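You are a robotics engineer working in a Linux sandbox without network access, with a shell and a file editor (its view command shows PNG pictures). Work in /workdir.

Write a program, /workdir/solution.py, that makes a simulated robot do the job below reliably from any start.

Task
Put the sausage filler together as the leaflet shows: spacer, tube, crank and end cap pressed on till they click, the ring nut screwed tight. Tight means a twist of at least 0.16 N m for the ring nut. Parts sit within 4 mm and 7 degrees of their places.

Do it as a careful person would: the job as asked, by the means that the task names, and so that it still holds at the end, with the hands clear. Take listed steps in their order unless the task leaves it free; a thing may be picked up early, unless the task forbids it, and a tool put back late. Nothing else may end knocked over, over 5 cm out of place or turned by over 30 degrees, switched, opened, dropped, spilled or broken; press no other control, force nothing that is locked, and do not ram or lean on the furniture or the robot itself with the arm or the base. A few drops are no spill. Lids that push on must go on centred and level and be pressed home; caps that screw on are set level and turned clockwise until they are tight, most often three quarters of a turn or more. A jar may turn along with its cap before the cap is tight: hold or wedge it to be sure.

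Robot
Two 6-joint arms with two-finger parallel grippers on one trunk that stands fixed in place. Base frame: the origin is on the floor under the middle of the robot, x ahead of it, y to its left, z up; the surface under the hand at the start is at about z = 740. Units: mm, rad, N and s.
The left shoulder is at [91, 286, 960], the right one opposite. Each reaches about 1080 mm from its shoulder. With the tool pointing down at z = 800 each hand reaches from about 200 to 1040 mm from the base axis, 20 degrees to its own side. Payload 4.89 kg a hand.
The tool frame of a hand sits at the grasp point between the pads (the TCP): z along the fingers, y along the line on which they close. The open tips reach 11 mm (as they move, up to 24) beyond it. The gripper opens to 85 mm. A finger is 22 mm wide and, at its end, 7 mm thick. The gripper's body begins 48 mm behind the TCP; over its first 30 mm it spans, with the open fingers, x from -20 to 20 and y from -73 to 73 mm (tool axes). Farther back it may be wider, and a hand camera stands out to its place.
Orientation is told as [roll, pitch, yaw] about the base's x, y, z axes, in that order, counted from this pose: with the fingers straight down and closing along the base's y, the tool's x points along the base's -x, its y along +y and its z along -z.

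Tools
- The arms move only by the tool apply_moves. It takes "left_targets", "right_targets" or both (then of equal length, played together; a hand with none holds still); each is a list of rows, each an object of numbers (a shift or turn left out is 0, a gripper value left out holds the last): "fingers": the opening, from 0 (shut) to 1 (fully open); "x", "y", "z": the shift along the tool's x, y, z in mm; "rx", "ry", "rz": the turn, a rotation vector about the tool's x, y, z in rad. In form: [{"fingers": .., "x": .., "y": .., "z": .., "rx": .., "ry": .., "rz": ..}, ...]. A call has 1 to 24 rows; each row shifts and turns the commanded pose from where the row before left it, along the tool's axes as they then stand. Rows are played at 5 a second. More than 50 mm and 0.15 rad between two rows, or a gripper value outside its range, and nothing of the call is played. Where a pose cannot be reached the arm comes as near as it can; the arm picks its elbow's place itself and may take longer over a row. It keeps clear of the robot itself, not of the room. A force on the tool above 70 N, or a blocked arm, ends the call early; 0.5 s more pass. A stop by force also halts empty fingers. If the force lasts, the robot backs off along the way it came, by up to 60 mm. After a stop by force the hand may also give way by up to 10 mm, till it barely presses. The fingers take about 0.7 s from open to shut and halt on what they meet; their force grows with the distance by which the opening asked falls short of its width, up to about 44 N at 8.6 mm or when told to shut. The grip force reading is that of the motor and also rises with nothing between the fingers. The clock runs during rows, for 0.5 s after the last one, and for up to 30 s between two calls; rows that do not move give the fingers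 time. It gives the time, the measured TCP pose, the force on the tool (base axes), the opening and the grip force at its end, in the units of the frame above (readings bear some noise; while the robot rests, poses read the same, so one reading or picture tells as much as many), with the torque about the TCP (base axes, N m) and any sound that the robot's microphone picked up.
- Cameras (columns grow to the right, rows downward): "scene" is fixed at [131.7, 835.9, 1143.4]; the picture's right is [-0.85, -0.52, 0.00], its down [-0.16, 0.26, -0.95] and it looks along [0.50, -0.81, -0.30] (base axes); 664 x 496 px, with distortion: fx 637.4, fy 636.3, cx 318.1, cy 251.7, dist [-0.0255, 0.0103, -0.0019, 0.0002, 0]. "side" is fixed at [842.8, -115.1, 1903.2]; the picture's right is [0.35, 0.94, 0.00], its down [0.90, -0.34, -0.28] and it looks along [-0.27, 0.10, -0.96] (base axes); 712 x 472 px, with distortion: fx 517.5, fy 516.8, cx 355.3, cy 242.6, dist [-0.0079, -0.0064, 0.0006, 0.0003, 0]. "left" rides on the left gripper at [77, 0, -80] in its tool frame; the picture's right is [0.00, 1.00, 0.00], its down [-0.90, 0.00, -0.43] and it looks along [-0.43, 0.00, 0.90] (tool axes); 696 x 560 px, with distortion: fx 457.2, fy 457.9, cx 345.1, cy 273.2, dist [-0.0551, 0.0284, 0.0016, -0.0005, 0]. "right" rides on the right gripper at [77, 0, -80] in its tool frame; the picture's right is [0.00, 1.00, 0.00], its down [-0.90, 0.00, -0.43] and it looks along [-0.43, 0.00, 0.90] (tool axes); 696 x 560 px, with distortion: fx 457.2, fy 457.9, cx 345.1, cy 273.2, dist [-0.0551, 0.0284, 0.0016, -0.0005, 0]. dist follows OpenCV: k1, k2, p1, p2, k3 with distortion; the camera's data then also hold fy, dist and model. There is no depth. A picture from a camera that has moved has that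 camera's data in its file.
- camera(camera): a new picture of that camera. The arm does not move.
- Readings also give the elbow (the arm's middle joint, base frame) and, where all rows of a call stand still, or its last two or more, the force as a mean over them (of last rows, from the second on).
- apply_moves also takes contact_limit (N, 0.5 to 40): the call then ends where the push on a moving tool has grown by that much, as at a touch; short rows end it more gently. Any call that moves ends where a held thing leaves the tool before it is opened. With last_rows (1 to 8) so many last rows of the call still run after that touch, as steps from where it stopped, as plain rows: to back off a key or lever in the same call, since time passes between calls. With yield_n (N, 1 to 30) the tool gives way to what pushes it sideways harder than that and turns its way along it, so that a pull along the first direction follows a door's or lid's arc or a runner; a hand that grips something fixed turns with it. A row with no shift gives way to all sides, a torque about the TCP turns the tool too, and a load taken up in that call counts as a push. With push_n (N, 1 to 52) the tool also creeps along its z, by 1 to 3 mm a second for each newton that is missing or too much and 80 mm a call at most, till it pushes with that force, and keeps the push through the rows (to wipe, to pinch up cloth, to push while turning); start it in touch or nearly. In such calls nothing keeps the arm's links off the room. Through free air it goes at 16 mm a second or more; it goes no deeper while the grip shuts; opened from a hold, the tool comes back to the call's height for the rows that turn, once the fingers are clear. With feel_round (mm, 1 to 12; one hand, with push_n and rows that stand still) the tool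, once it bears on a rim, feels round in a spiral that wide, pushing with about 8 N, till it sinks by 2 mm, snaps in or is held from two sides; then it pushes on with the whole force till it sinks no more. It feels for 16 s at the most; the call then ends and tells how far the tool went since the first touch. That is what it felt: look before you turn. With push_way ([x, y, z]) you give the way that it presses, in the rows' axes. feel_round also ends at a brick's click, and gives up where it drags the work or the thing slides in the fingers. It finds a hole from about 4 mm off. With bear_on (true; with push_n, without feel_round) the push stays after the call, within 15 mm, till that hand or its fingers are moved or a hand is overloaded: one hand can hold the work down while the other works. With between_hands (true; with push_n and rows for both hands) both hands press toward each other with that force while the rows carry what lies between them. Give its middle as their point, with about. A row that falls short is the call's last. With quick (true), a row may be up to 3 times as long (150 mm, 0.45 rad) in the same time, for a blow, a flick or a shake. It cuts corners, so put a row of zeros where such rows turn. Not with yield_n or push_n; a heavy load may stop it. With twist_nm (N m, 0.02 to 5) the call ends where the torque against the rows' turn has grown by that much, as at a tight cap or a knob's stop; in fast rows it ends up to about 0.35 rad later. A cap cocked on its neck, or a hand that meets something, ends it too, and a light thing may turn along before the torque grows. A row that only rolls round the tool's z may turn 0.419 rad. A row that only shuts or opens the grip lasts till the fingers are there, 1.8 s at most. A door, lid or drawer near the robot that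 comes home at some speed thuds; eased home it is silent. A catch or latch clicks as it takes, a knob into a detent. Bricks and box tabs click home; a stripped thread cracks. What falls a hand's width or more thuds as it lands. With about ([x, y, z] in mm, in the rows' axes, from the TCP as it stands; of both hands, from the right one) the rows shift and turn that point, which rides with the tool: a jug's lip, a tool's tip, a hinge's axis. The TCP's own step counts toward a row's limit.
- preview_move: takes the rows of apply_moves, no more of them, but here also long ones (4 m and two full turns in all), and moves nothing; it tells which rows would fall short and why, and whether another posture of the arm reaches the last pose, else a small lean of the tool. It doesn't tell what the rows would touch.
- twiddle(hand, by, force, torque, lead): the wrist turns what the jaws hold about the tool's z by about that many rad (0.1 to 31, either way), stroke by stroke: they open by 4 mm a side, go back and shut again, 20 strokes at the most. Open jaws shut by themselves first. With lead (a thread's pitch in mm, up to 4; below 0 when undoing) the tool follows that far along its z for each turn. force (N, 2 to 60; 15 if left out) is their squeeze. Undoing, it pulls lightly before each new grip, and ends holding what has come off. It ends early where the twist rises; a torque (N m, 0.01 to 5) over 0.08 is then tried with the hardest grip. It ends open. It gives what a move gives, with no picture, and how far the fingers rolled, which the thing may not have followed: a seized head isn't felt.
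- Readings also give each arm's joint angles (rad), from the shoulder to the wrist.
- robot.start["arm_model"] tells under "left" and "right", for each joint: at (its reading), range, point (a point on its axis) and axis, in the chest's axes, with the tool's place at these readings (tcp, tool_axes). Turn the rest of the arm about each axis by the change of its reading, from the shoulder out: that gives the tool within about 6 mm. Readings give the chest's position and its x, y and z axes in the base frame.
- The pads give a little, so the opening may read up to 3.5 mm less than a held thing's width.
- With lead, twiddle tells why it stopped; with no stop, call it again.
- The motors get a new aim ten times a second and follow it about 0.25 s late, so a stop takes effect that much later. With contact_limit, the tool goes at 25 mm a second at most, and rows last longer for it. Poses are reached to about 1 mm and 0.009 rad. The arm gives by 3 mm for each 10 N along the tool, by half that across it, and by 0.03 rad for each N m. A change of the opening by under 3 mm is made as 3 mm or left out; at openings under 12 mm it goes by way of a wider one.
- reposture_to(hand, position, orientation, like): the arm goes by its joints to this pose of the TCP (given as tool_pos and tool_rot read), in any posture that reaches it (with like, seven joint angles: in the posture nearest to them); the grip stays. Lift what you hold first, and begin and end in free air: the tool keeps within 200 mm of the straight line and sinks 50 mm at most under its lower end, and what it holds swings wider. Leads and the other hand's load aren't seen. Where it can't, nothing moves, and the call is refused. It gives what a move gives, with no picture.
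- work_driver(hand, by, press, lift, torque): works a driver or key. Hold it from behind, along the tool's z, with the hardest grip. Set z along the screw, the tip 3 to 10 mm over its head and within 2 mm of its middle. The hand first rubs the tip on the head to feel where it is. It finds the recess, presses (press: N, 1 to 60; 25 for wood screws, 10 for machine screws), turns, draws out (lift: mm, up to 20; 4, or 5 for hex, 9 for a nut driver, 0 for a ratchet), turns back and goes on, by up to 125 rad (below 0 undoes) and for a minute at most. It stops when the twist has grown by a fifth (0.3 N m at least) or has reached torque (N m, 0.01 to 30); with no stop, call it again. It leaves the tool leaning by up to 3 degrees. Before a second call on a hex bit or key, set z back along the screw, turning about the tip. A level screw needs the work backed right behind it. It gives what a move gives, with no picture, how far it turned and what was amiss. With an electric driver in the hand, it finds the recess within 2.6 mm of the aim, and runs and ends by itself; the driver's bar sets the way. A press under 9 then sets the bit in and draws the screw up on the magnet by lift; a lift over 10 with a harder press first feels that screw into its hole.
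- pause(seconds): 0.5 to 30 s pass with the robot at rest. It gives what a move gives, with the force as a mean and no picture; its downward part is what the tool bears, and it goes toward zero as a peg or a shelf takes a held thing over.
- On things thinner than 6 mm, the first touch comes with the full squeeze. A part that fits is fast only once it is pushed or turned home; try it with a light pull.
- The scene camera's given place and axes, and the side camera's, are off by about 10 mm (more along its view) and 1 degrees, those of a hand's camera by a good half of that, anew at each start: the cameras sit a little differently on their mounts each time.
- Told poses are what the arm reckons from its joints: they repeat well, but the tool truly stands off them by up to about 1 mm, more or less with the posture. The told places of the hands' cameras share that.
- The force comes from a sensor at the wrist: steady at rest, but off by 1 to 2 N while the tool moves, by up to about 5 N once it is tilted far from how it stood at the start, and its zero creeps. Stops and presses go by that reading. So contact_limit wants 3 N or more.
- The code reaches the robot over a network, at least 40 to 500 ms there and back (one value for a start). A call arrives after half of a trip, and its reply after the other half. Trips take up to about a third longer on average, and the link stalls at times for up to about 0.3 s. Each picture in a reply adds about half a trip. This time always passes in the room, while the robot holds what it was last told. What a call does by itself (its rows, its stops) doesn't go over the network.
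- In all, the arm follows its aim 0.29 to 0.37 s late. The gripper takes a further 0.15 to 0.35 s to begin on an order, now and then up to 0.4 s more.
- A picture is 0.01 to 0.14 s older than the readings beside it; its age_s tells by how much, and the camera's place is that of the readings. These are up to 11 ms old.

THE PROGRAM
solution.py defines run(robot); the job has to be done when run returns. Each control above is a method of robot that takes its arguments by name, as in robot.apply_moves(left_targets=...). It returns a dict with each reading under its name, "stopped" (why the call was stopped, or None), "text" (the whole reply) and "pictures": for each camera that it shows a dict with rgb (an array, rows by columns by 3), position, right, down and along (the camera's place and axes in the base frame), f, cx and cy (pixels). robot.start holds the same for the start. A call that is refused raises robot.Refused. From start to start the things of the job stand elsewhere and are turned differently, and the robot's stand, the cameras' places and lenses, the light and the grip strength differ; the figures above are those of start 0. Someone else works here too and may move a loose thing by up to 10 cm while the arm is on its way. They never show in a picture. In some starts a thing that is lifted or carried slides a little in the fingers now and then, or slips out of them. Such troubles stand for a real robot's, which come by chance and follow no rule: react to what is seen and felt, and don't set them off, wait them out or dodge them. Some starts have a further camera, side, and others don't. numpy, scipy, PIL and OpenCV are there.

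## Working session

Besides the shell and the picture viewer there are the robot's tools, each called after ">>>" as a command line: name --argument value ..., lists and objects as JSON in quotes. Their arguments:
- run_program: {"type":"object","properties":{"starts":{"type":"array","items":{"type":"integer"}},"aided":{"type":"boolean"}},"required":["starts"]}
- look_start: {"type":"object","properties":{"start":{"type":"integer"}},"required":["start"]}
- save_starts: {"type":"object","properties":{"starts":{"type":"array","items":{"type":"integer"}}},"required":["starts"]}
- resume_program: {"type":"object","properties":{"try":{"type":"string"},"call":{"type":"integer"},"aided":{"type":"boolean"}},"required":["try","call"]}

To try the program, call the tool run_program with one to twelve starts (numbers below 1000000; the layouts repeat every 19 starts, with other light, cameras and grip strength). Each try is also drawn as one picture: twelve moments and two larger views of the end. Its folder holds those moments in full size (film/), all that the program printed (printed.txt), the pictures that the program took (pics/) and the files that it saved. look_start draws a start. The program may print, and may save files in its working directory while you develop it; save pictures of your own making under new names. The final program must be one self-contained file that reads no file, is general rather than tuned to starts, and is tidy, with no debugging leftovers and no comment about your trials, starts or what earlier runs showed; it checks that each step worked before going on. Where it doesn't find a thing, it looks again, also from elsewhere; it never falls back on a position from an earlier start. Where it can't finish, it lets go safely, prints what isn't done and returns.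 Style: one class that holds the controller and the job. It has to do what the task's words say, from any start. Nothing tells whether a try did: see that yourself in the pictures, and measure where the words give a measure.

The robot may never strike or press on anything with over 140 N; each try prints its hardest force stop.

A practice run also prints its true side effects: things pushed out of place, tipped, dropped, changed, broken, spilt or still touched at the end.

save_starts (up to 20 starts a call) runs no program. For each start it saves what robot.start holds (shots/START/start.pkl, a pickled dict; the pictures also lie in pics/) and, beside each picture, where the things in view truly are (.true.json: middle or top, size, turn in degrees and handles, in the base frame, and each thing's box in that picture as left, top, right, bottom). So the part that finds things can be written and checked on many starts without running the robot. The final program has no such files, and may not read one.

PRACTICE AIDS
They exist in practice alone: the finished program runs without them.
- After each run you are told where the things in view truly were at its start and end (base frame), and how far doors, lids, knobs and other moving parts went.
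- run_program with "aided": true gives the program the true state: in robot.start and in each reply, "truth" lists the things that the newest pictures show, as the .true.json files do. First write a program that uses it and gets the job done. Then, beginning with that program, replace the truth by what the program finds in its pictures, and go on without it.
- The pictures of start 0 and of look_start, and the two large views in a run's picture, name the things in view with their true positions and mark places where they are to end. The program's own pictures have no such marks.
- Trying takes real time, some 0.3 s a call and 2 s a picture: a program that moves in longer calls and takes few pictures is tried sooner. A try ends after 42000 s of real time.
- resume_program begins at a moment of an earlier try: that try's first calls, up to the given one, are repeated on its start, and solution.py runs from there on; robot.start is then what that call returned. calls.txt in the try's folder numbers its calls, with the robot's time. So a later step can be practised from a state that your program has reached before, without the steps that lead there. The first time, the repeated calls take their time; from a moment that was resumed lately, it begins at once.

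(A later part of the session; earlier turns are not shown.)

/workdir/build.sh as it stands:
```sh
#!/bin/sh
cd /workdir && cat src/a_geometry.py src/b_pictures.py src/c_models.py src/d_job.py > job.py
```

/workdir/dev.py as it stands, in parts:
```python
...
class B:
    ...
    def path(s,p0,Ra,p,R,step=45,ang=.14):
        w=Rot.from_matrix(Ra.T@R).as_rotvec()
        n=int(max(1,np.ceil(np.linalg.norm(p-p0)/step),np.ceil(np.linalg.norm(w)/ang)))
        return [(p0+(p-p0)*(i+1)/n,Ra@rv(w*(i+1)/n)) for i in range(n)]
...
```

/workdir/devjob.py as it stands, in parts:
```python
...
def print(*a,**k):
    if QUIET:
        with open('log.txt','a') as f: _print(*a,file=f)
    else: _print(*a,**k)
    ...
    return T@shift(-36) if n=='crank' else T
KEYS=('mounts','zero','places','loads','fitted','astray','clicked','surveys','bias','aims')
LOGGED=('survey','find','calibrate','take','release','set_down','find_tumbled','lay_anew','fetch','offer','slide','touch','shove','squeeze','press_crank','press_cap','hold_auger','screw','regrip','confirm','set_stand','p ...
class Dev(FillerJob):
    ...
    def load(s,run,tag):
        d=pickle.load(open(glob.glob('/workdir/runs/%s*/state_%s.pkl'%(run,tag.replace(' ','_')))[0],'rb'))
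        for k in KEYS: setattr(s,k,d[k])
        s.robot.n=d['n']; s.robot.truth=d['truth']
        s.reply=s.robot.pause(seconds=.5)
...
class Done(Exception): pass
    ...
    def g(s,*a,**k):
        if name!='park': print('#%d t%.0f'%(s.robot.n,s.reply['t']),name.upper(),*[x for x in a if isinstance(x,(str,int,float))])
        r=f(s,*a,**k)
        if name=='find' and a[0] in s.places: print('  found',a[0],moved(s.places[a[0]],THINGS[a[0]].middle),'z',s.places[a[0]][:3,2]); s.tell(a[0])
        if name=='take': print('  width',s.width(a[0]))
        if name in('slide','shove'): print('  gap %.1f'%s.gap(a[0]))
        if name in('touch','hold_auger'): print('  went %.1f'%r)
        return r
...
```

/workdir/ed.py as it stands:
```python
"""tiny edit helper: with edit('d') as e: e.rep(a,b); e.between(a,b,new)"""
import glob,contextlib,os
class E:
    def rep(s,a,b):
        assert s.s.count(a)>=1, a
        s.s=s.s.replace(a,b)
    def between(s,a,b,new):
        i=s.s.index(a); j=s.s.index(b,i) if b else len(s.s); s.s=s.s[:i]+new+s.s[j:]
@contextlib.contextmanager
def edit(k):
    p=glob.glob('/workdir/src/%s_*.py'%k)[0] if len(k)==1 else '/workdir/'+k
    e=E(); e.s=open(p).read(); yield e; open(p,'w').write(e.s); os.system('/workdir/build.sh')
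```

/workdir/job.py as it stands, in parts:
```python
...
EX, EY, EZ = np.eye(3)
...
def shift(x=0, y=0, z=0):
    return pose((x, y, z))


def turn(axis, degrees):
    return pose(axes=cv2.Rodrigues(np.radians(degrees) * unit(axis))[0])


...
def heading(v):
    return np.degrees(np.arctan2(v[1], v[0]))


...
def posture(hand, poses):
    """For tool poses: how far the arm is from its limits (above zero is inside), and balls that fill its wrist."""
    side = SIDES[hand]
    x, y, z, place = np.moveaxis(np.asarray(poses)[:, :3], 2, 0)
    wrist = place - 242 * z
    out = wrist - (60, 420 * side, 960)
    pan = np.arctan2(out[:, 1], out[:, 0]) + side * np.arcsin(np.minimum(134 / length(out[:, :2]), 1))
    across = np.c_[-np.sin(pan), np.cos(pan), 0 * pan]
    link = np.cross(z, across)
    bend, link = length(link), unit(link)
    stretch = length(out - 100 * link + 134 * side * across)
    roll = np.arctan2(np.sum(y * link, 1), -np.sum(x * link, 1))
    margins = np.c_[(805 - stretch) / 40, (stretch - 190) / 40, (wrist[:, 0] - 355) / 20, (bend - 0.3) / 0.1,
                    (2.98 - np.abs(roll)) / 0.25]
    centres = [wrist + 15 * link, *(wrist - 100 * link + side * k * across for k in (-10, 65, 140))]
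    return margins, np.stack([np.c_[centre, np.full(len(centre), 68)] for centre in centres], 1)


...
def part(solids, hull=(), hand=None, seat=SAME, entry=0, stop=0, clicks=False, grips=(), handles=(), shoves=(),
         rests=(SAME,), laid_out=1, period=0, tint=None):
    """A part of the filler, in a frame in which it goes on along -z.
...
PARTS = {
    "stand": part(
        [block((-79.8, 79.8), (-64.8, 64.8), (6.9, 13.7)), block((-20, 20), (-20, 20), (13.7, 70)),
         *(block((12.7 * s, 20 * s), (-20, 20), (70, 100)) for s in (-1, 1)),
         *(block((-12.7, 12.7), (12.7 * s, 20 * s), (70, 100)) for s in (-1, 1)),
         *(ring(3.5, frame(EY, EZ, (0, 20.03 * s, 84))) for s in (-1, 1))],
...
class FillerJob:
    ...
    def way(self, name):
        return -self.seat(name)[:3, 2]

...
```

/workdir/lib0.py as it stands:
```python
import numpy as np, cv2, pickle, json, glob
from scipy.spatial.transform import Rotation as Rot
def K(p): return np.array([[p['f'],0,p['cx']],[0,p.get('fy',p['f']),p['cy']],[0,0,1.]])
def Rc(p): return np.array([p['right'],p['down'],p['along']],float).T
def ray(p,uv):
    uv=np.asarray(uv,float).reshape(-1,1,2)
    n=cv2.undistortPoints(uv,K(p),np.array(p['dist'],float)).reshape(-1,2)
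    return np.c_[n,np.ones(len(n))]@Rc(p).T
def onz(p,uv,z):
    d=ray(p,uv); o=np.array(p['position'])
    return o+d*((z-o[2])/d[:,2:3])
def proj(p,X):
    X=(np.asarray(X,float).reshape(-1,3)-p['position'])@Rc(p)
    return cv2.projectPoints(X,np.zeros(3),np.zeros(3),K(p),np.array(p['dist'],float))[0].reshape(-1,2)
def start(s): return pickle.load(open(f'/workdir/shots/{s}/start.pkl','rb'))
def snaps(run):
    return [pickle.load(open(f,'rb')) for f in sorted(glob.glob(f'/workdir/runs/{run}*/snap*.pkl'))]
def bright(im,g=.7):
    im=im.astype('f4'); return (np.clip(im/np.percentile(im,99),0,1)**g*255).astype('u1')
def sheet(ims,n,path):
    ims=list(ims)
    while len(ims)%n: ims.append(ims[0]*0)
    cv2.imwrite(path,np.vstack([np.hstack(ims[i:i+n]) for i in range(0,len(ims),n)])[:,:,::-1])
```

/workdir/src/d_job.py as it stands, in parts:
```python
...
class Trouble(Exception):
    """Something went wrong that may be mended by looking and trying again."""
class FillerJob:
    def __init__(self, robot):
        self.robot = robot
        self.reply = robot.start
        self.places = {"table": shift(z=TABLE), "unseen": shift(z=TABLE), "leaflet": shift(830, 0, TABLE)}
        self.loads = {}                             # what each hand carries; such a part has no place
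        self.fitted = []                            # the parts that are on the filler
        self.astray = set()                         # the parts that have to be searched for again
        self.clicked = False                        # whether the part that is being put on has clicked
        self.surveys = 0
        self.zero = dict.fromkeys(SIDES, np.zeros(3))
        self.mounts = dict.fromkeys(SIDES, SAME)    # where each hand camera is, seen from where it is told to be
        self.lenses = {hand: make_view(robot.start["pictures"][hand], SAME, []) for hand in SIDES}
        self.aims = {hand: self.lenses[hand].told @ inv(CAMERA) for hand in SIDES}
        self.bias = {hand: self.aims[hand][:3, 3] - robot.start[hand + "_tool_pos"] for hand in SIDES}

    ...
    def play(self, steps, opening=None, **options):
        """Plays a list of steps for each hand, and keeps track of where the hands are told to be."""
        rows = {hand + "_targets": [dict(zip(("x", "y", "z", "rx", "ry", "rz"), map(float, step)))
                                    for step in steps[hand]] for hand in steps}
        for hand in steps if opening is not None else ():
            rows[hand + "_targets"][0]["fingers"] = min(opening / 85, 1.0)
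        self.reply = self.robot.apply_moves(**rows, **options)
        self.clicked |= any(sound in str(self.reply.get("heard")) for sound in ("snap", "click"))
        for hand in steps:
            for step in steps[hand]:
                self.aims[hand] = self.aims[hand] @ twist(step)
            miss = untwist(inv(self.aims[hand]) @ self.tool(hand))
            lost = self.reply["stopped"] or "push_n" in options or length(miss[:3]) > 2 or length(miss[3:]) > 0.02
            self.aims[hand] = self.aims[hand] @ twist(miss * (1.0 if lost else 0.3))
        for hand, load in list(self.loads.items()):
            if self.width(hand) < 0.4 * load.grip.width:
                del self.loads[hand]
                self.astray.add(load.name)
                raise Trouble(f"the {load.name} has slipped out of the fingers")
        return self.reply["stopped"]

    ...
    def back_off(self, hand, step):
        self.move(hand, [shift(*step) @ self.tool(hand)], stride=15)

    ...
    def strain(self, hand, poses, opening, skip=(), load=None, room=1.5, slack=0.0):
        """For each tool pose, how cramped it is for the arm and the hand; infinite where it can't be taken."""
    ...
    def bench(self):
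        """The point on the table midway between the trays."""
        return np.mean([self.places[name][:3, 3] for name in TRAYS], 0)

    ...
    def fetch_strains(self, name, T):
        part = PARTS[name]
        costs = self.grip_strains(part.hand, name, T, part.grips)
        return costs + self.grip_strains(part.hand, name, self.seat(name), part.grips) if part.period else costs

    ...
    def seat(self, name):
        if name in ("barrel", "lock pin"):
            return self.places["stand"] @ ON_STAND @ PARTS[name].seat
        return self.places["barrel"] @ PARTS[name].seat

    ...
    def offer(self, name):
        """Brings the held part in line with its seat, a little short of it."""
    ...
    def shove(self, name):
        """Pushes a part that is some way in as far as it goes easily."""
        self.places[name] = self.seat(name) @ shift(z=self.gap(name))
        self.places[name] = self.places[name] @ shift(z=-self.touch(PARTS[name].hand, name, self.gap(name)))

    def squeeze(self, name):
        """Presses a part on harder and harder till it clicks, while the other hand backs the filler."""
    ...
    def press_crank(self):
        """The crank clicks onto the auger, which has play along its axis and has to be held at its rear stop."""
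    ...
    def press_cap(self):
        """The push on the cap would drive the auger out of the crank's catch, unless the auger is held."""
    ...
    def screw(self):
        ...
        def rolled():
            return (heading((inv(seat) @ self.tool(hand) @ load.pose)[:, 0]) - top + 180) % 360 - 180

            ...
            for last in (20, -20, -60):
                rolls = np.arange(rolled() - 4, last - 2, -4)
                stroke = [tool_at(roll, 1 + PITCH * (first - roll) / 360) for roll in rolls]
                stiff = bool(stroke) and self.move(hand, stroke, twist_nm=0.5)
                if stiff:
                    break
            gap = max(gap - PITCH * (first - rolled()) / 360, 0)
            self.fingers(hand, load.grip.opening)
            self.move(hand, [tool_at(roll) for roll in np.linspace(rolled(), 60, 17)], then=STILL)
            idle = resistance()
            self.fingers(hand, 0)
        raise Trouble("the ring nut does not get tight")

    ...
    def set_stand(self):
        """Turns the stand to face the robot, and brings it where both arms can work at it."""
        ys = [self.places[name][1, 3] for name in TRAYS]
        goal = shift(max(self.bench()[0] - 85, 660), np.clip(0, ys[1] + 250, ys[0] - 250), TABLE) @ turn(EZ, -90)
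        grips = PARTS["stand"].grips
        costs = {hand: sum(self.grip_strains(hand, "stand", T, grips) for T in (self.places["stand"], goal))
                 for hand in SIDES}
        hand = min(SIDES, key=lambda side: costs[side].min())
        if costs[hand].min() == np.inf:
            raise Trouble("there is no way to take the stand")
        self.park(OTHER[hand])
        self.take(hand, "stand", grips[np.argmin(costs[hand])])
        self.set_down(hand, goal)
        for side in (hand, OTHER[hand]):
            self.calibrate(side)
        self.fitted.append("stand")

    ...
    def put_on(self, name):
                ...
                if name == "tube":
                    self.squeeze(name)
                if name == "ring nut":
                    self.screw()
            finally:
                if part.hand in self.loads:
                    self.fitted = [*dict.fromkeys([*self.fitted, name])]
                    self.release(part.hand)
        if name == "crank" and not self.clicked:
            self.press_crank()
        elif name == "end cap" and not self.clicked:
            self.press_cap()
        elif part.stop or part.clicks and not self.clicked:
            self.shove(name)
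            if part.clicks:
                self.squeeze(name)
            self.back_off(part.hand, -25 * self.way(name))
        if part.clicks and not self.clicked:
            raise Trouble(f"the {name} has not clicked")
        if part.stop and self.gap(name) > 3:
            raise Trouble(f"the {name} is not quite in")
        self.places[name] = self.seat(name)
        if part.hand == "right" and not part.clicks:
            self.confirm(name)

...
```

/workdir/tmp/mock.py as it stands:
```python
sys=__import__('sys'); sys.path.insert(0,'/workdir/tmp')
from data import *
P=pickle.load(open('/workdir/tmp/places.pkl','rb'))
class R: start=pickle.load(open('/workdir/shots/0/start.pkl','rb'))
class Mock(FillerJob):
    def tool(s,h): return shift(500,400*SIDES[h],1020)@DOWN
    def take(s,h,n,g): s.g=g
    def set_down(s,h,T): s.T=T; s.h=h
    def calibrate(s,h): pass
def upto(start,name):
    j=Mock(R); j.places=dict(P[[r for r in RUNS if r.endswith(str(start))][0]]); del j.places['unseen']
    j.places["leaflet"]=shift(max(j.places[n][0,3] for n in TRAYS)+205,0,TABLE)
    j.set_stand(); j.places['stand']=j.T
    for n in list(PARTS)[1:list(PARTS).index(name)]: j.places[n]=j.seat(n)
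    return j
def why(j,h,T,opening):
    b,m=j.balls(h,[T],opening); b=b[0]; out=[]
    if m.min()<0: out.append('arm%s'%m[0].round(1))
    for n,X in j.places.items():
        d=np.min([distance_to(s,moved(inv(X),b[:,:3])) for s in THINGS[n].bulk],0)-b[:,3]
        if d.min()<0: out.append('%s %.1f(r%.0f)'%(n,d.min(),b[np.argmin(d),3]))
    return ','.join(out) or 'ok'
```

```bash
cd /workdir; cat > /tmp/e.py <<'EOF'
from ed import *
with edit('d') as e:
    e.rep("        self.clicked = False                        # whether the part that is being put on has clicked\n",
"""        self.clicked = False                        # whether a click was heard in this try
        self.catches = 0                            # clicks less pops, since the part was brought to the filler
""")
    e.rep("""        self.clicked |= any(sound in str(self.reply.get("heard")) for sound in ("snap", "click"))
""","""        heard = str(self.reply.get("heard"))
        self.clicked |= "snap" in heard
        self.catches += heard.count("snap") - heard.count("pop")
""")
    e.rep("""        self.clicked = False
        self.offer(name)""","""        self.catches = 0
        self.offer(name)""")
    e.rep("""        part = PARTS[name]
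        if name in self.fitted:
            for hand""","""        part, self.clicked = PARTS[name], False
        if name in self.fitted:
            for hand""")
    e.between('        if name == "crank" and not self.clicked:','        if part.stop and self.gap','''        loose = part.clicks and self.catches < 1
        if loose and name == "crank":
            self.press_crank()
        elif loose and name == "end cap":
            self.press_cap()
        elif loose or part.stop:
            self.shove(name)
            if loose:
                self.squeeze(name)
            self.back_off(part.hand, -25 * self.way(name))
        if part.clicks and self.catches < 1:
            raise Trouble(f"the {name} has not clicked")
''')
    e.rep("self.bench()[0] - 85, 660","self.bench()[0] - 120, 660")
with edit('c') as e:
    e.rep("(805 - stretch) / 40","(805 - stretch) / 60")
with edit('devjob.py') as e:
    e.rep("'clicked',","'clicked','catches',"); e.rep("for k in KEYS: setattr(s,k,d[k])","for k in KEYS: setattr(s,k,d.get(k,0))")
EOF
./py /tmp/e.py; cat > tmp/t14.py <<'EOF'
sys=__import__('sys'); sys.path.insert(0,'/workdir/tmp')
from mock import *
for st in range(19,38):
    j=upto(st,'ring nut'); g=PARTS['ring nut'].grips[0]; seat=j.seat('ring nut'); j.places.pop('ring nut')
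    top=heading(seat[2,:2])-heading(-g.tool[:3,2])
    Ts=[seat@turn(EZ,top+r)@g.tool@shift(z=-b) for r in (60,0,-60,-75,-86) for b in (0,45)]
    m=posture('left',Ts)[0]; print(st,j.places['stand'][:2,3].round(),m.min(1).round(1),j.strain('left',Ts,75,j.fitted+['barrel','tube','spacer']).round(1))
EOF
./py tmp/t14.py
```

```text
19 [660.   0.] [1.5 1.1 4.1 4.1 4.8 4.5 5.  4.5 5.  4.6] [0.3 0.4 0.  0.  0.1 0.  inf 0.4 inf inf]
20 [660.  15.] [1.5 1.1 4.1 4.1 4.7 4.3 4.8 4.3 4.8 4.3] [0.3 0.4 0.  0.  0.  0.  inf 0.3 inf inf]
21 [660.   8.] [1.5 1.1 4.1 4.1 4.8 4.4 4.8 4.4 4.9 4.4] [0.3 0.4 0.  0.  0.  0.  0.5 0.3 inf inf]
22 [690.   0.] [1.  0.6 4.1 4.1 4.8 4.5 4.9 4.5 4.9 4.5] [0.4 0.6 0.  0.  0.  0.  0.5 0.3 inf inf]
23 [660.   0.] [1.5 1.1 4.1 4.1 4.8 4.5 5.  4.5 5.  4.6] [0.3 0.4 0.  0.  0.  0.  inf 0.3 inf inf]
24 [660. -29.] [1.4 1.  4.1 4.1 5.2 4.9 5.3 5.  5.3 4.8] [0.3 0.4 0.  0.  0.  0.  0.6 0.3 inf inf]
25 [732.   0.] [ 0.3 -0.1  3.5  3.6  4.7  4.4  4.8  4.5  4.4  4.5] [0.8 inf 0.1 0.1 0.  0.  0.5 0.3 inf inf]
26 [732.   0.] [ 0.3 -0.1  3.5  3.6  4.7  4.4  4.8  4.5  4.4  4.5] [0.8 inf 0.1 0.1 0.  0.  0.5 0.3 inf inf]
27 [660. -29.] [1.4 1.  4.1 4.1 5.2 4.9 5.3 5.  5.3 4.8] [0.3 0.4 0.  0.  0.  0.  0.5 0.3 inf inf]
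28 [660.   0.] [1.5 1.1 4.1 4.1 4.8 4.5 5.  4.5 5.  4.6] [0.3 0.4 0.  0.  0.  0.  0.5 0.3 inf inf]
29 [660.  57.] [1.6 1.2 4.1 4.1 4.1 3.6 4.1 3.6 4.1 3.5] [0.2 0.3 0.  0.  0.  0.1 0.5 0.3 inf inf]
30 [660.  46.] [1.6 1.2 4.1 4.1 4.3 3.8 4.3 3.8 4.3 3.8] [0.2 0.3 0.  0.  0.  0.1 0.5 0.3 inf inf]
31 [660.   0.] [1.5 1.1 4.1 4.1 4.8 4.5 5.  4.5 5.  4.6] [0.3 0.4 0.  0.  0.  0.  0.5 0.3 inf inf]
32 [660.   0.] [1.5 1.1 4.1 4.1 4.8 4.5 5.  4.5 5.  4.6] [0.3 0.4 0.  0.  0.1 0.  inf 0.4 inf inf]
33 [660.   0.] [1.5 1.1 4.1 4.1 4.8 4.5 5.  4.5 5.  4.6] [0.3 0.4 0.  0.  0.  0.  0.5 0.3 inf inf]
34 [660.   6.] [1.5 1.1 4.1 4.1 4.8 4.4 4.9 4.5 4.9 4.5] [0.3 0.4 0.  0.  0.  0.  0.5 0.3 inf inf]
35 [660. -11.] [1.4 1.  4.1 4.1 5.  4.6 5.1 4.7 5.1 4.7] [0.3 0.4 0.  0.  0.  0.  0.5 0.3 inf inf]
36 [729.   0.] [ 0.3 -0.1  3.6  3.6  4.8  4.4  4.8  4.5  4.5  4.5] [0.8 inf 0.1 0.1 0.  0.  0.5 0.3 inf inf]
37 [683. -63.] [0.9 0.5 4.  4.1 5.3 5.2 5.  5.3 4.7 5.4] [0.5 0.7 0.  0.  0.  0.  0.5 0.3 inf inf]
```

```bash
cd /workdir; cat > /tmp/e.py <<'EOF'
from ed import *
with edit('d') as e:
    e.rep("np.linspace(rolled(), 60, 17)","np.linspace(rolled(), 52, 16)")
EOF
./py /tmp/e.py; ./py -c "import devjob"
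```

```text
(no output)
```

>>> run_program --starts '[59,82,64,66,69,70,71,72,73,74,75]' --aided true

```text
start 59: the program ran to its end; ended at 1164 s after 455 calls; force stops 0; side effects: none; picture: runs/049_start59/film.png
truly, at the start (base frame, mm): filler stand middle [793.0, 41.0, 790.0], turned 9.0 degrees; filler barrel middle [853.0, -188.0, 807.0], turned -90.0 degrees; lock pin middle [654.0, 287.0, 763.0], turned -87.0 degrees; feed auger middle [849.0, 347.0, 767.0], turned 3.0 degrees; thrust collar middle [693.0, -424.0, 745.0], turned 66.0 degrees; feed hopper middle [818.0, -334.0, 768.0], turned 174.0 degrees; meat pusher middle [789.0, -194.0, 789.0], turned -85.0 degrees; star spacer middle [728.0, 393.0, 752.0], turned -157.0 degrees; sausage tube middle [614.0, 339.0, 761.0], turned 175.0 degrees; ring nut middle [716.0, 516.0, 755.0], turned 127.0 degrees; hand crank middle [709.0, -194.0, 756.0], turned 89.0 degrees; end cap middle [729.0, -325.0, 753.0], turned 19.0 degrees; green tray middle [744.0, 351.0, 754.0], turned -87.0 degrees; orange tray middle [761.0, -242.0, 755.0], turned -92.0 degrees
truly, at the end (base frame, mm): filler stand middle [660.0, 11.0, 790.0], turned -90.0 degrees; filler barrel middle [661.0, 6.0, 875.0], turned -90.0 degrees; lock pin middle [653.0, 10.0, 823.0], turned -91.0 degrees; feed auger middle [661.0, -8.0, 867.0], turned 0.0 degrees; thrust collar middle [660.0, -43.0, 866.0], turned 0.0 degrees; feed hopper middle [661.0, 3.0, 944.0], turned -154.0 degrees; meat pusher middle [660.0, 3.0, 943.0], turned -57.0 degrees; star spacer middle [661.0, 53.0, 868.0], turned 0.0 degrees; sausage tube middle [661.0, 91.0, 868.0], turned 180.0 degrees; ring nut middle [661.0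, 53.0, 868.0], turned 0.0 degrees; hand crank middle [658.0, -79.0, 831.0], turned -180.0 degrees; end cap middle [660.0, -72.0, 867.0], turned 180.0 degrees; green tray middle [744.0, 351.0, 754.0], turned -87.0 degrees; orange tray middle [761.0, -242.0, 755.0], turned -92.0 degrees
The filler is put together.

start 82: the program ran to its end; ended at 400 s after 178 calls; force stops 0; side effects: none; picture: runs/049_start82/film.png
truly, at the start (base frame, mm): filler stand middle [828.0, -46.0, 790.0], turned -101.0 degrees; filler barrel middle [934.0, -257.0, 807.0], turned -85.0 degrees; lock pin middle [764.0, 195.0, 763.0], turned -90.0 degrees; feed auger middle [961.0, 246.0, 767.0], turned 0.0 degrees; thrust collar middle [699.0, -261.0, 749.0], turned 119.0 degrees; feed hopper middle [907.0, -418.0, 768.0], turned -53.0 degrees; meat pusher middle [810.0, -537.0, 785.0], turned 46.0 degrees; star spacer middle [894.0, 329.0, 752.0], turned -132.0 degrees; sausage tube middle [817.0, 427.0, 757.0], turned 108.0 degrees; ring nut middle [883.0, 229.0, 759.0], turned 115.0 degrees; hand crank middle [805.0, -267.0, 756.0], turned -51.0 degrees; end cap middle [713.0, -340.0, 753.0], turned -18.0 degrees; orange tray middle [848.0, -319.0, 755.0], turned -87.0 degrees
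truly, at the end (base frame, mm): filler stand middle [732.0, 2.0, 790.0], turned 90.0 degrees; filler barrel middle [732.0, 6.0, 875.0], turned 89.0 degrees; lock pin middle [766.0, 195.0, 763.0], turned -89.0 degrees; feed auger middle [961.0, 246.0, 767.0], turned 0.0 degrees; thrust collar middle [699.0, -261.0, 749.0], turned 119.0 degrees; feed hopper middle [907.0, -418.0, 768.0], turned -53.0 degrees; meat pusher middle [810.0, -537.0, 785.0], turned 46.0 degrees; star spacer middle [894.0, 329.0, 752.0], turned -131.0 degrees; sausage tube middle [817.0, 427.0, 757.0], turned 108.0 degrees; ring nut middle [883.0, 229.0, 759.0], turned 115.0 degrees; hand crank middle [805.0, -267.0, 756.0], turned -51.0 degrees; end cap middle [713.0, -340.0, 753.0], turned -18.0 degrees
Trouble: the stand has slipped out of the fingers.
Trouble: the left hand has no free way.
Trouble: the left hand has no free way.
Trouble: the left hand has no free way.
Trouble: the left hand has no free way.
Trouble: the left hand has no free way.
Trouble: the left hand has no free way.
Not done: lock pin, auger, spacer, tube, ring nut, thrust collar, crank, end cap, hopper, pusher.

start 64: the program did not end by itself; ended at 81 s after 41 calls; force stops 0; side effects: none; picture: runs/049_start64/film.png
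truly, at the start (base frame, mm): filler stand middle [859.0, 65.0, 790.0], turned 31.0 degrees; filler barrel middle [947.0, -199.0, 807.0], turned -89.0 degrees; lock pin middle [753.0, 314.0, 763.0], turned -94.0 degrees; feed auger middle [953.0, 352.0, 767.0], turned -4.0 degrees; thrust collar middle [728.0, -195.0, 749.0], turned 85.0 degrees; feed hopper middle [913.0, -432.0, 764.0], turned 116.0 degrees; meat pusher middle [904.0, -291.0, 789.0], turned 144.0 degrees; star spacer middle [934.0, 463.0, 752.0], turned 119.0 degrees; sausage tube middle [848.0, 373.0, 761.0], turned -52.0 degrees; ring nut middle [776.0, 469.0, 759.0], turned 65.0 degrees; hand crank middle [733.0, -326.0, 756.0], turned -102.0 degrees; end cap middle [900.0, -169.0, 753.0], turned 96.0 degrees
truly, at the end (base frame, mm): filler stand middle [859.0, 65.0, 790.0], turned 31.0 degrees; filler barrel middle [947.0, -199.0, 807.0], turned -89.0 degrees; lock pin middle [753.0, 314.0, 763.0], turned -94.0 degrees; feed auger middle [953.0, 352.0, 767.0], turned -4.0 degrees; thrust collar middle [728.0, -195.0, 749.0], turned 85.0 degrees; feed hopper middle [913.0, -432.0, 764.0], turned 116.0 degrees; meat pusher middle [904.0, -291.0, 789.0], turned 144.0 degrees; star spacer middle [934.0, 463.0, 752.0], turned 119.0 degrees; sausage tube middle [848.0, 373.0, 761.0], turned -52.0 degrees; ring nut middle [776.0, 469.0, 759.0], turned 65.0 degrees; hand crank middle [733.0, -326.0, 756.0], turned -102.0 degrees; end cap middle [900.0, -169.0, 753.0], turned 96.0 degrees; orange tray middle [857.0, -255.0, 755.0], turned -90.0 degrees; green tray middle [850.0, 368.0, 754.0], turned -94.0 degrees; sausage filler leaflet middle [1163.0, 114.0, 873.0], turned -87.0 degrees

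start 66: the program ran to its end; ended at 516 s after 240 calls; force stops 0; side effects: none; picture: runs/049_start66/film.png
truly, at the start (base frame, mm): filler stand middle [722.0, 42.0, 790.0], turned 10.0 degrees; filler barrel middle [797.0, -249.0, 807.0], turned -89.0 degrees; lock pin middle [616.0, 238.0, 763.0], turned -90.0 degrees; feed auger middle [814.0, 288.0, 767.0], turned 0.0 degrees; thrust collar middle [718.0, -303.0, 749.0], turned 111.0 degrees; feed hopper middle [802.0, -373.0, 768.0], turned -90.0 degrees; meat pusher middle [691.0, -411.0, 789.0], turned 136.0 degrees; star spacer middle [733.0, 329.0, 752.0], turned 154.0 degrees; sausage tube middle [741.0, 482.0, 756.0], turned 63.0 degrees; ring nut middle [580.0, 349.0, 759.0], turned -170.0 degrees; hand crank middle [652.0, -315.0, 756.0], turned 30.0 degrees; end cap middle [772.0, -472.0, 749.0], turned -14.0 degrees; green tray middle [709.0, 297.0, 754.0], turned -90.0 degrees; orange tray middle [707.0, -305.0, 755.0], turned -90.0 degrees
truly, at the end (base frame, mm): filler stand middle [660.0, 0.0, 790.0], turned -91.0 degrees; filler barrel middle [659.0, -4.0, 875.0], turned -92.0 degrees; lock pin middle [652.0, 0.0, 823.0], turned -93.0 degrees; feed auger middle [659.0, -19.0, 867.0], turned -1.0 degrees; thrust collar middle [718.0, -303.0, 749.0], turned 111.0 degrees; feed hopper middle [802.0, -373.0, 768.0], turned -90.0 degrees; meat pusher middle [691.0, -411.0, 789.0], turned 136.0 degrees; star spacer middle [660.0, 42.0, 868.0], turned 180.0 degrees; sausage tube middle [741.0, 482.0, 756.0], turned 64.0 degrees; ring nut middle [580.0, 350.0, 759.0], turned -170.0 degrees; hand crank middle [652.0, -315.0, 756.0], turned 30.0 degrees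; end cap middle [772.0, -472.0, 749.0], turned -14.0 degrees; napkin middle [924.0, 576.0, 765.0], its own corners [[962.0, 621.0, 741.0], [801.0, 593.0, 748.0], [955.0, 506.0, 776.0], [1046.0, 531.0, 742.0]], 21% lying open; green tray middle [708.0, 298.0, 754.0], turned -90.0 degrees; orange tray middle [707.0, -305.0, 755.0], turned -90.0 degrees; mould ring middle [670.0, 274.0, 553.0], turned 90.0 degrees
Trouble: the left hand has no free way to the barrel.
Trouble: the left hand has no free way to the barrel.
Trouble: the left hand has no free way to the barrel.
Trouble: the left hand has no free way to the barrel.
Trouble: the left hand has no free way to the barrel.
Trouble: the left hand has no free way to the barrel.
Not done: tube, ring nut, thrust collar, crank, end cap, hopper, pusher.

start 69: the program ran to its end; ended at 1163 s after 455 calls; force stops 0; side effects: none; picture: runs/049_start69/film.png
truly, at the start (base frame, mm): filler stand middle [659.0, -23.0, 790.0], turned 43.0 degrees; filler barrel middle [796.0, -226.0, 807.0], turned -88.0 degrees; lock pin middle [599.0, 230.0, 763.0], turned -91.0 degrees; feed auger middle [798.0, 276.0, 767.0], turned -1.0 degrees; thrust collar middle [567.0, -367.0, 749.0], turned 143.0 degrees; feed hopper middle [804.0, -464.0, 764.0], turned 56.0 degrees; meat pusher middle [674.0, -371.0, 789.0], turned 172.0 degrees; star spacer middle [710.0, 320.0, 752.0], turned 79.0 degrees; sausage tube middle [697.0, 222.0, 782.0], turned -91.0 degrees; ring nut middle [693.0, 478.0, 755.0], turned -142.0 degrees; hand crank middle [648.0, -285.0, 756.0], turned 27.0 degrees; end cap middle [674.0, -452.0, 749.0], turned -129.0 degrees; orange tray middle [706.0, -284.0, 755.0],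 turned -89.0 degrees; green tray middle [693.0, 287.0, 754.0], turned -91.0 degrees
truly, at the end (base frame, mm): filler stand middle [662.0, -11.0, 790.0], turned -90.0 degrees; filler barrel middle [662.0, -15.0, 875.0], turned -88.0 degrees; lock pin middle [654.0, -11.0, 823.0], turned -89.0 degrees; feed auger middle [662.0, -29.0, 867.0], turned 0.0 degrees; thrust collar middle [662.0, -65.0, 866.0], turned -177.0 degrees; feed hopper middle [662.0, -19.0, 944.0], turned 96.0 degrees; meat pusher middle [661.0, -19.0, 943.0], turned -173.0 degrees; star spacer middle [662.0, 32.0, 868.0], turned -180.0 degrees; sausage tube middle [662.0, 70.0, 868.0], turned 0.0 degrees; ring nut middle [662.0, 32.0, 868.0], turned 0.0 degrees; hand crank middle [664.0, -100.0, 831.0], turned 2.0 degrees; end cap middle [662.0, -93.0, 867.0], turned 0.0 degrees; green tray middle [693.0, 287.0, 754.0], turned -91.0 degrees; orange tray middle [706.0, -284.0, 755.0], turned -89.0 degrees
The filler is put together.

start 70: the program ran to its end; ended at 1507 s after 595 calls; force stops 0; side effects: none; picture: runs/049_start70/film.png
truly, at the start (base frame, mm): filler stand middle [550.0, -39.0, 790.0], turned -100.0 degrees; filler barrel middle [747.0, -249.0, 807.0], turned -89.0 degrees; lock pin middle [541.0, 282.0, 763.0], turned -92.0 degrees; feed auger middle [740.0, 326.0, 767.0], turned -2.0 degrees; thrust collar middle [580.0, -392.0, 749.0], turned -93.0 degrees; feed hopper middle [736.0, -470.0, 764.0], turned 179.0 degrees; meat pusher middle [587.0, -485.0, 785.0], turned 98.0 degrees; star spacer middle [635.0, 373.0, 752.0], turned 0.0 degrees; sausage tube middle [661.0, 307.0, 761.0], turned 74.0 degrees; ring nut middle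 [546.0, 366.0, 759.0], turned 134.0 degrees; hand crank middle [658.0, -224.0, 756.0], turned 96.0 degrees; end cap middle [602.0, -268.0, 753.0], turned -52.0 degrees; orange tray middle [657.0, -305.0, 755.0], turned -90.0 degrees; green tray middle [636.0, 339.0, 754.0], turned -92.0 degrees
truly, at the end (base frame, mm): filler stand middle [661.0, -2.0, 790.0], turned -90.0 degrees; filler barrel middle [662.0, -6.0, 875.0], turned 85.0 degrees; lock pin middle [653.0, -3.0, 823.0], turned -91.0 degrees; feed auger middle [662.0, -21.0, 867.0], turned 0.0 degrees; thrust collar middle [642.0, -209.0, 749.0], turned -88.0 degrees; feed hopper middle [736.0, -470.0, 764.0], turned 179.0 degrees; meat pusher middle [527.0, -104.0, 785.0], turned 158.0 degrees; star spacer middle [662.0, 40.0, 868.0], turned 180.0 degrees; sausage tube middle [662.0, 78.0, 868.0], turned 0.0 degrees; ring nut middle [662.0, 41.0, 868.0], turned 0.0 degrees; hand crank middle [716.0, -82.0, 752.0], turned -106.0 degrees; end cap middle [715.0, -95.0, 749.0], turned 49.0 degrees; green tray middle [636.0, 339.0, 754.0], turned -92.0 degrees; orange tray middle [657.0, -305.0, 755.0], turned -90.0 degrees
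Trouble: the tube is not where it was.
Trouble: the crank is not where it was.
Trouble: the end cap has not clicked.
Trouble: the end cap is not there to be pushed.
Trouble: the end cap is not there to be pushed.
Trouble: the end cap is not to be seen on the filler.
Trouble: the fingers did not get round the end cap.
Trouble: the fingers did not get round the end cap.
Not done: end cap, hopper, pusher.

start 71: the program ran to its end; ended at 1088 s after 461 calls; force stops 0; side effects: none; picture: runs/049_start71/film.png
truly, at the start (base frame, mm): filler stand middle [765.0, 4.0, 790.0], turned -109.0 degrees; filler barrel middle [832.0, -218.0, 807.0], turned -82.0 degrees; lock pin middle [662.0, 268.0, 763.0], turned -83.0 degrees; feed auger middle [853.0, 341.0, 767.0], turned 7.0 degrees; thrust collar middle [754.0, -384.0, 749.0], turned 4.0 degrees; feed hopper middle [840.0, -486.0, 764.0], turned -165.0 degrees; meat pusher middle [736.0, -455.0, 785.0], turned -94.0 degrees; star spacer middle [723.0, 436.0, 752.0], turned 38.0 degrees; sausage tube middle [830.0, 444.0, 764.0], turned 106.0 degrees; ring nut middle [620.0, 349.0, 759.0], turned 176.0 degrees; hand crank middle [721.0, -263.0, 774.0], turned -83.0 degrees; end cap middle [606.0, -357.0, 753.0], turned -77.0 degrees; green tray middle [748.0, 338.0, 754.0], turned -83.0 degrees; orange tray middle [749.0, -284.0, 755.0], turned -83.0 degrees
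truly, at the end (base frame, mm): filler stand middle [662.0, 0.0, 790.0], turned -90.0 degrees; filler barrel middle [662.0, -5.0, 875.0], turned -91.0 degrees; lock pin middle [654.0, -1.0, 823.0], turned -90.0 degrees; feed auger middle [662.0, -19.0, 867.0], turned 0.0 degrees; thrust collar middle [662.0, -55.0, 866.0], turned 0.0 degrees; feed hopper middle [661.0, -10.0, 944.0], turned -151.0 degrees; meat pusher middle [661.0, -9.0, 943.0], turned -69.0 degrees; star spacer middle [662.0, 42.0, 868.0], turned -180.0 degrees; sausage tube middle [662.0, 80.0, 868.0], turned -180.0 degrees; ring nut middle [662.0, 42.0, 868.0], turned 0.0 degrees; hand crank middle [660.0, -90.0, 831.0], turned -179.0 degrees; end cap middle [662.0, -83.0, 867.0], turned 0.0 degrees; green tray middle [748.0, 338.0, 754.0], turned -83.0 degrees; orange tray middle [749.0, -284.0, 755.0], turned -83.0 degrees
Trouble: the ring nut is not where it was.
The filler is put together.

start 72: the program ran to its end; ended at 1138 s after 475 calls; force stops 0; side effects: none; picture: runs/049_start72/film.png
truly, at the start (base frame, mm): filler stand middle [651.0, 33.0, 790.0], turned -78.0 degrees; filler barrel middle [782.0, -188.0, 807.0], turned -88.0 degrees; lock pin middle [599.0, 332.0, 763.0], turned -93.0 degrees; feed auger middle [799.0, 372.0, 767.0], turned -3.0 degrees; thrust collar middle [635.0, -403.0, 745.0], turned 5.0 degrees; feed hopper middle [789.0, -312.0, 768.0], turned -89.0 degrees; meat pusher middle [581.0, -293.0, 789.0], turned -14.0 degrees; star spacer middle [772.0, 488.0, 752.0], turned -12.0 degrees; sausage tube middle [711.0, 337.0, 761.0], turned -111.0 degrees; ring nut middle [608.0, 419.0, 759.0], turned 168.0 degrees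; hand crank middle [603.0, -168.0, 756.0], turned -165.0 degrees; end cap middle [587.0, -428.0, 749.0], turned 173.0 degrees; orange tray middle [693.0, -245.0, 755.0], turned -89.0 degrees; green tray middle [696.0, 387.0, 754.0], turned -93.0 degrees
truly, at the end (base frame, mm): filler stand middle [661.0, 4.0, 790.0], turned -90.0 degrees; filler barrel middle [661.0, 0.0, 875.0], turned -88.0 degrees; lock pin middle [653.0, 4.0, 823.0], turned -91.0 degrees; feed auger middle [661.0, -14.0, 867.0], turned 0.0 degrees; thrust collar middle [661.0, -50.0, 866.0], turned 180.0 degrees; feed hopper middle [661.0, -5.0, 944.0], turned -75.0 degrees; meat pusher middle [660.0, -5.0, 943.0], turned 12.0 degrees; star spacer middle [661.0, 46.0, 868.0], turned -1.0 degrees; sausage tube middle [661.0, 84.0, 868.0], turned 180.0 degrees; ring nut middle [661.0, 47.0, 868.0], turned 0.0 degrees; hand crank middle [663.0, -85.0, 831.0], turned 1.0 degrees; end cap middle [661.0, -78.0, 867.0], turned 0.0 degrees; green tray middle [695.0, 388.0, 754.0], turned -93.0 degrees; orange tray middle [693.0, -245.0, 755.0], turned -89.0 degrees
Trouble: the tube is not where it was.
The filler is put together.

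start 73: the program ran to its end; ended at 1171 s after 478 calls; force stops 0; side effects: none; picture: runs/049_start73/film.png
truly, at the start (base frame, mm): filler stand middle [669.0, -19.0, 790.0], turned -9.0 degrees; filler barrel middle [773.0, -274.0, 807.0], turned -88.0 degrees; lock pin middle [617.0, 180.0, 763.0], turned -91.0 degrees; feed auger middle [815.0, 227.0, 767.0], turned -1.0 degrees; thrust collar middle [616.0, -349.0, 749.0], turned -78.0 degrees; feed hopper middle [740.0, -538.0, 764.0], turned -91.0 degrees; meat pusher middle [594.0, -446.0, 789.0], turned 87.0 degrees; star spacer middle [698.0, 428.0, 748.0], turned 35.0 degrees; sausage tube middle [757.0, 234.0, 761.0], turned -88.0 degrees; ring nut middle [658.0, 294.0, 759.0], turned -82.0 degrees; hand crank middle [550.0, -278.0, 756.0], turned -76.0 degrees; end cap middle [718.0, -313.0, 753.0], turned 142.0 degrees; green tray middle [711.0, 238.0, 754.0], turned -91.0 degrees; orange tray middle [684.0, -332.0, 755.0], turned -89.0 degrees
truly, at the end (base frame, mm): filler stand middle [659.0, -10.0, 790.0], turned -89.0 degrees; filler barrel middle [660.0, -14.0, 875.0], turned -92.0 degrees; lock pin middle [651.0, -10.0, 823.0], turned -89.0 degrees; feed auger middle [660.0, -28.0, 867.0], turned 1.0 degrees; thrust collar middle [661.0, -64.0, 866.0], turned 2.0 degrees; feed hopper middle [660.0, -18.0, 944.0], turned -56.0 degrees; meat pusher middle [660.0, -18.0, 943.0], turned 138.0 degrees; star spacer middle [659.0, 32.0, 868.0], turned -179.0 degrees; sausage tube middle [659.0, 70.0, 868.0], turned 1.0 degrees; ring nut middle [659.0, 33.0, 868.0], turned 1.0 degrees; hand crank middle [652.0, -99.0, 832.0], turned -179.0 degrees; end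 cap middle [661.0, -92.0, 867.0], turned 1.0 degrees; orange tray middle [684.0, -332.0, 755.0], turned -89.0 degrees; green tray middle [709.0, 238.0, 754.0], turned -91.0 degrees
Trouble: the tube is not where it was.
The filler is put together.

start 74: the program ran to its end; ended at 1365 s after 572 calls; force stops 0; side effects: none; picture: runs/049_start74/film.png
truly, at the start (base frame, mm): filler stand middle [857.0, 13.0, 790.0], turned -13.0 degrees; filler barrel middle [936.0, -235.0, 807.0], turned -94.0 degrees; lock pin middle [768.0, 245.0, 763.0], turned -88.0 degrees; feed auger middle [964.0, 302.0, 767.0], turned 2.0 degrees; thrust collar middle [779.0, -212.0, 749.0], turned -100.0 degrees; feed hopper middle [923.0, -487.0, 764.0], turned -101.0 degrees; meat pusher middle [707.0, -288.0, 789.0], turned -38.0 degrees; star spacer middle [827.0, 404.0, 752.0], turned -89.0 degrees; sausage tube middle [851.0, 301.0, 761.0], turned -82.0 degrees; ring nut middle [729.0, 312.0, 759.0], turned -135.0 degrees; hand crank middle [841.0, -296.0, 756.0], turned 128.0 degrees; end cap middle [690.0, -375.0, 753.0], turned -61.0 degrees; orange tray middle [841.0, -283.0, 755.0], turned -95.0 degrees
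truly, at the end (base frame, mm): filler stand middle [732.0, 1.0, 790.0], turned -90.0 degrees; filler barrel middle [732.0, -4.0, 875.0], turned -90.0 degrees; lock pin middle [724.0, 0.0, 823.0], turned -89.0 degrees; feed auger middle [732.0, -18.0, 867.0], turned 0.0 degrees; thrust collar middle [732.0, -54.0, 866.0], turned -180.0 degrees; feed hopper middle [732.0, -8.0, 944.0], turned -67.0 degrees; meat pusher middle [732.0, -9.0, 943.0], turned -51.0 degrees; star spacer middle [732.0, 43.0, 868.0], turned 0.0 degrees; sausage tube middle [732.0, 81.0, 868.0], turned 180.0 degrees; ring nut middle [732.0, 43.0, 868.0], turned 0.0 degrees; hand crank middle [731.0, -89.0, 831.0], turned -178.0 degrees; end cap middle [732.0, -82.0, 867.0], turned -180.0 degrees
Trouble: the crank has slipped out of the fingers.
Trouble: the fingers did not get round the end cap.
Trouble: the fingers did not get round the end cap.
The filler is put together.

start 75: the program ran to its end; ended at 336 s after 138 calls; force stops 0; side effects: none; picture: runs/049_start75/film.png
truly, at the start (base frame, mm): filler stand middle [801.0, -34.0, 790.0], turned -4.0 degrees; filler barrel middle [890.0, -329.0, 807.0], turned -89.0 degrees; lock pin middle [711.0, 127.0, 763.0], turned -90.0 degrees; feed auger middle [909.0, 177.0, 767.0], turned 0.0 degrees; thrust collar middle [720.0, -384.0, 749.0], turned -73.0 degrees; feed hopper middle [915.0, -582.0, 764.0], turned 112.0 degrees; meat pusher middle [691.0, -475.0, 789.0], turned -135.0 degrees; star spacer middle [830.0, 273.0, 752.0], turned -63.0 degrees; sausage tube middle [811.0, 175.0, 761.0], turned 62.0 degrees; ring nut middle [676.0, 213.0, 759.0], turned -82.0 degrees; hand crank middle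 [718.0, -592.0, 752.0], turned 6.0 degrees; end cap middle [657.0, -337.0, 753.0], turned -90.0 degrees; green tray middle [805.0, 187.0, 754.0], turned -90.0 degrees
truly, at the end (base frame, mm): filler stand middle [809.0, -36.0, 790.0], turned -4.0 degrees; filler barrel middle [890.0, -329.0, 807.0], turned -89.0 degrees; lock pin middle [711.0, 127.0, 763.0], turned -90.0 degrees; feed auger middle [909.0, 177.0, 767.0], turned 0.0 degrees; thrust collar middle [720.0, -384.0, 749.0], turned -73.0 degrees; feed hopper middle [915.0, -582.0, 764.0], turned 112.0 degrees; meat pusher middle [691.0, -475.0, 789.0], turned -135.0 degrees; star spacer middle [830.0, 273.0, 752.0], turned -63.0 degrees; sausage tube middle [811.0, 175.0, 761.0], turned 62.0 degrees; ring nut middle [676.0, 213.0, 759.0], turned -82.0 degrees; hand crank middle [718.0, -592.0, 752.0], turned 6.0 degrees; end cap middle [657.0, -337.0, 753.0], turned -90.0 degrees; orange tray middle [800.0, -386.0, 755.0], turned -90.0 degrees
Trouble: the left hand has no free way.
Trouble: the left hand has no free way.
Trouble: the left hand has no free way.
Trouble: the left hand has no free way.
Trouble: the left hand has no free way.
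Trouble: the left hand has no free way.
Trouble: the left hand has no free way.
Trouble: the left hand has no free way.
Trouble: the left hand has no free way.
Trouble: the left hand has no free way.
Trouble: the left hand has no free way.
Trouble: the left hand has no free way.
Not done: stand, barrel, lock pin, auger, spacer, tube, ring nut, thrust collar, crank, end cap, hopper, pusher.
```

```bash
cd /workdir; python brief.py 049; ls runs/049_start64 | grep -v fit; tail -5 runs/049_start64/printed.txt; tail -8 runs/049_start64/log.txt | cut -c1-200
```

```text
049_start59 lay The filler is put together.
049_start64 
049_start66 left hand has no free way to barrel. x6 Not done: tube, ring nut, thrust collar, crank, end cap, hopper, pusher.
049_start69 lay The filler is put together.
049_start70 tube is not where it was. <2x #1 0.81(680,305,761 t101) true [681,304,761] t101> lay x2 crank is not where it was. <2x #3 0.72(525,-108,752 t86) true [524,-109,752] t86> lay end cap has not clicked. POP@#497 end cap is not there to be pushed. x2 end cap is not to be seen on filler. <2x #5 0.74(729,-133,749 t180) true [728,-134,749] t180> lay x2 fingers did not get round end cap. <2x #7 0.69(729,-133,749 t180) true [728,-133,749] t180> lay fingers did not get round end cap. Not done: end cap, hopper, pusher.
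049_start71 ring nut is not where it was. <2x #1 0.74(678,318,759 t0) true [678,318,759] t0> The filler is put together.
049_start72 tube is not where it was. <2x #1 0.83(723,331,761 t101) true [724,331,761] t101> lay The filler is put together.
049_start73 tube is not where it was. <2x #1 0.81(736,231,761 t101) true [736,231,761] t101> lay The filler is put together.
049_start74 lay crank has slipped out of fingers. <2x #1 0.81(707,-479,770 t0) true [708,-479,770] t0> lay fingers did not get round end cap. <2x #3 0.85(691,-376,753 t0) true [691,-376,753] t0> fingers did not get round end cap. <2x #5 0.83(689,-376,753 t0) true [690,-375,753] t0> The filler is put together.
049_start75 left hand has no free way. x12 Not done: stand, barrel, lock pin, auger, spacer, tube, ring nut, thrust collar, crank, end cap, hopper, pusher.
049_start82 stand has slipped out of fingers. <found> left hand has no free way. x6 Not done: lock pin, auger, spacer, tube, ring nut, thrust collar, crank, end cap, hopper, pusher.
calls.txt
film
film.png
log.txt
pics
printed.txt
solution.py
  fit020 stand share 0.62 d [ 1.71 -3.15 -4.9 ] [ 0.07 -0.55  1.05] mid [862.02  64.51 785.1 ] swell -0.000 0.5s
  fit021 stand share 0.77 d [ -2.33  -4.43 -12.85] [ 0.23 -0.06  0.66] mid [859.18  61.35 777.15] swell -0.000 0.5s
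  fit022 stand share 0.61 d [ 1.6  -0.62 -3.56] [-0.74 -0.15 -0.13] mid [860.64  66.63 786.44] swell -0.000 0.4s
  fit023 stand share 0.70 d [ 2.42 -0.1  -3.  ] [ 0.04 -0.22  0.11] mid [861.43  66.66 785.99] swell -0.001 0.7s
  fit024 stand share 0.67 d [ 1.71  1.99 -1.24] [-0.07 -0.25  0.14] mid [859.75  68.1  787.75] swell -0.000 0.6s
  fit025 stand share 0.73 d [ 0.68  2.44 -3.21] [-0.4   0.17  0.02] mid [858.63  67.95 785.78] swell -0.001 0.5s
  fit026 stand share 0.69 d [ 0.1  -2.5  -2.38] [-0.18  0.06  0.11] mid [860.68  63.42 786.62] swell -0.000 0.4s
  fit027 stand share 0.77 d [-1.07 -1.02 -3.73] [-0.1   0.13  0.02] mid [858.91  64.07 785.26] swell -0.001 96.6s
```

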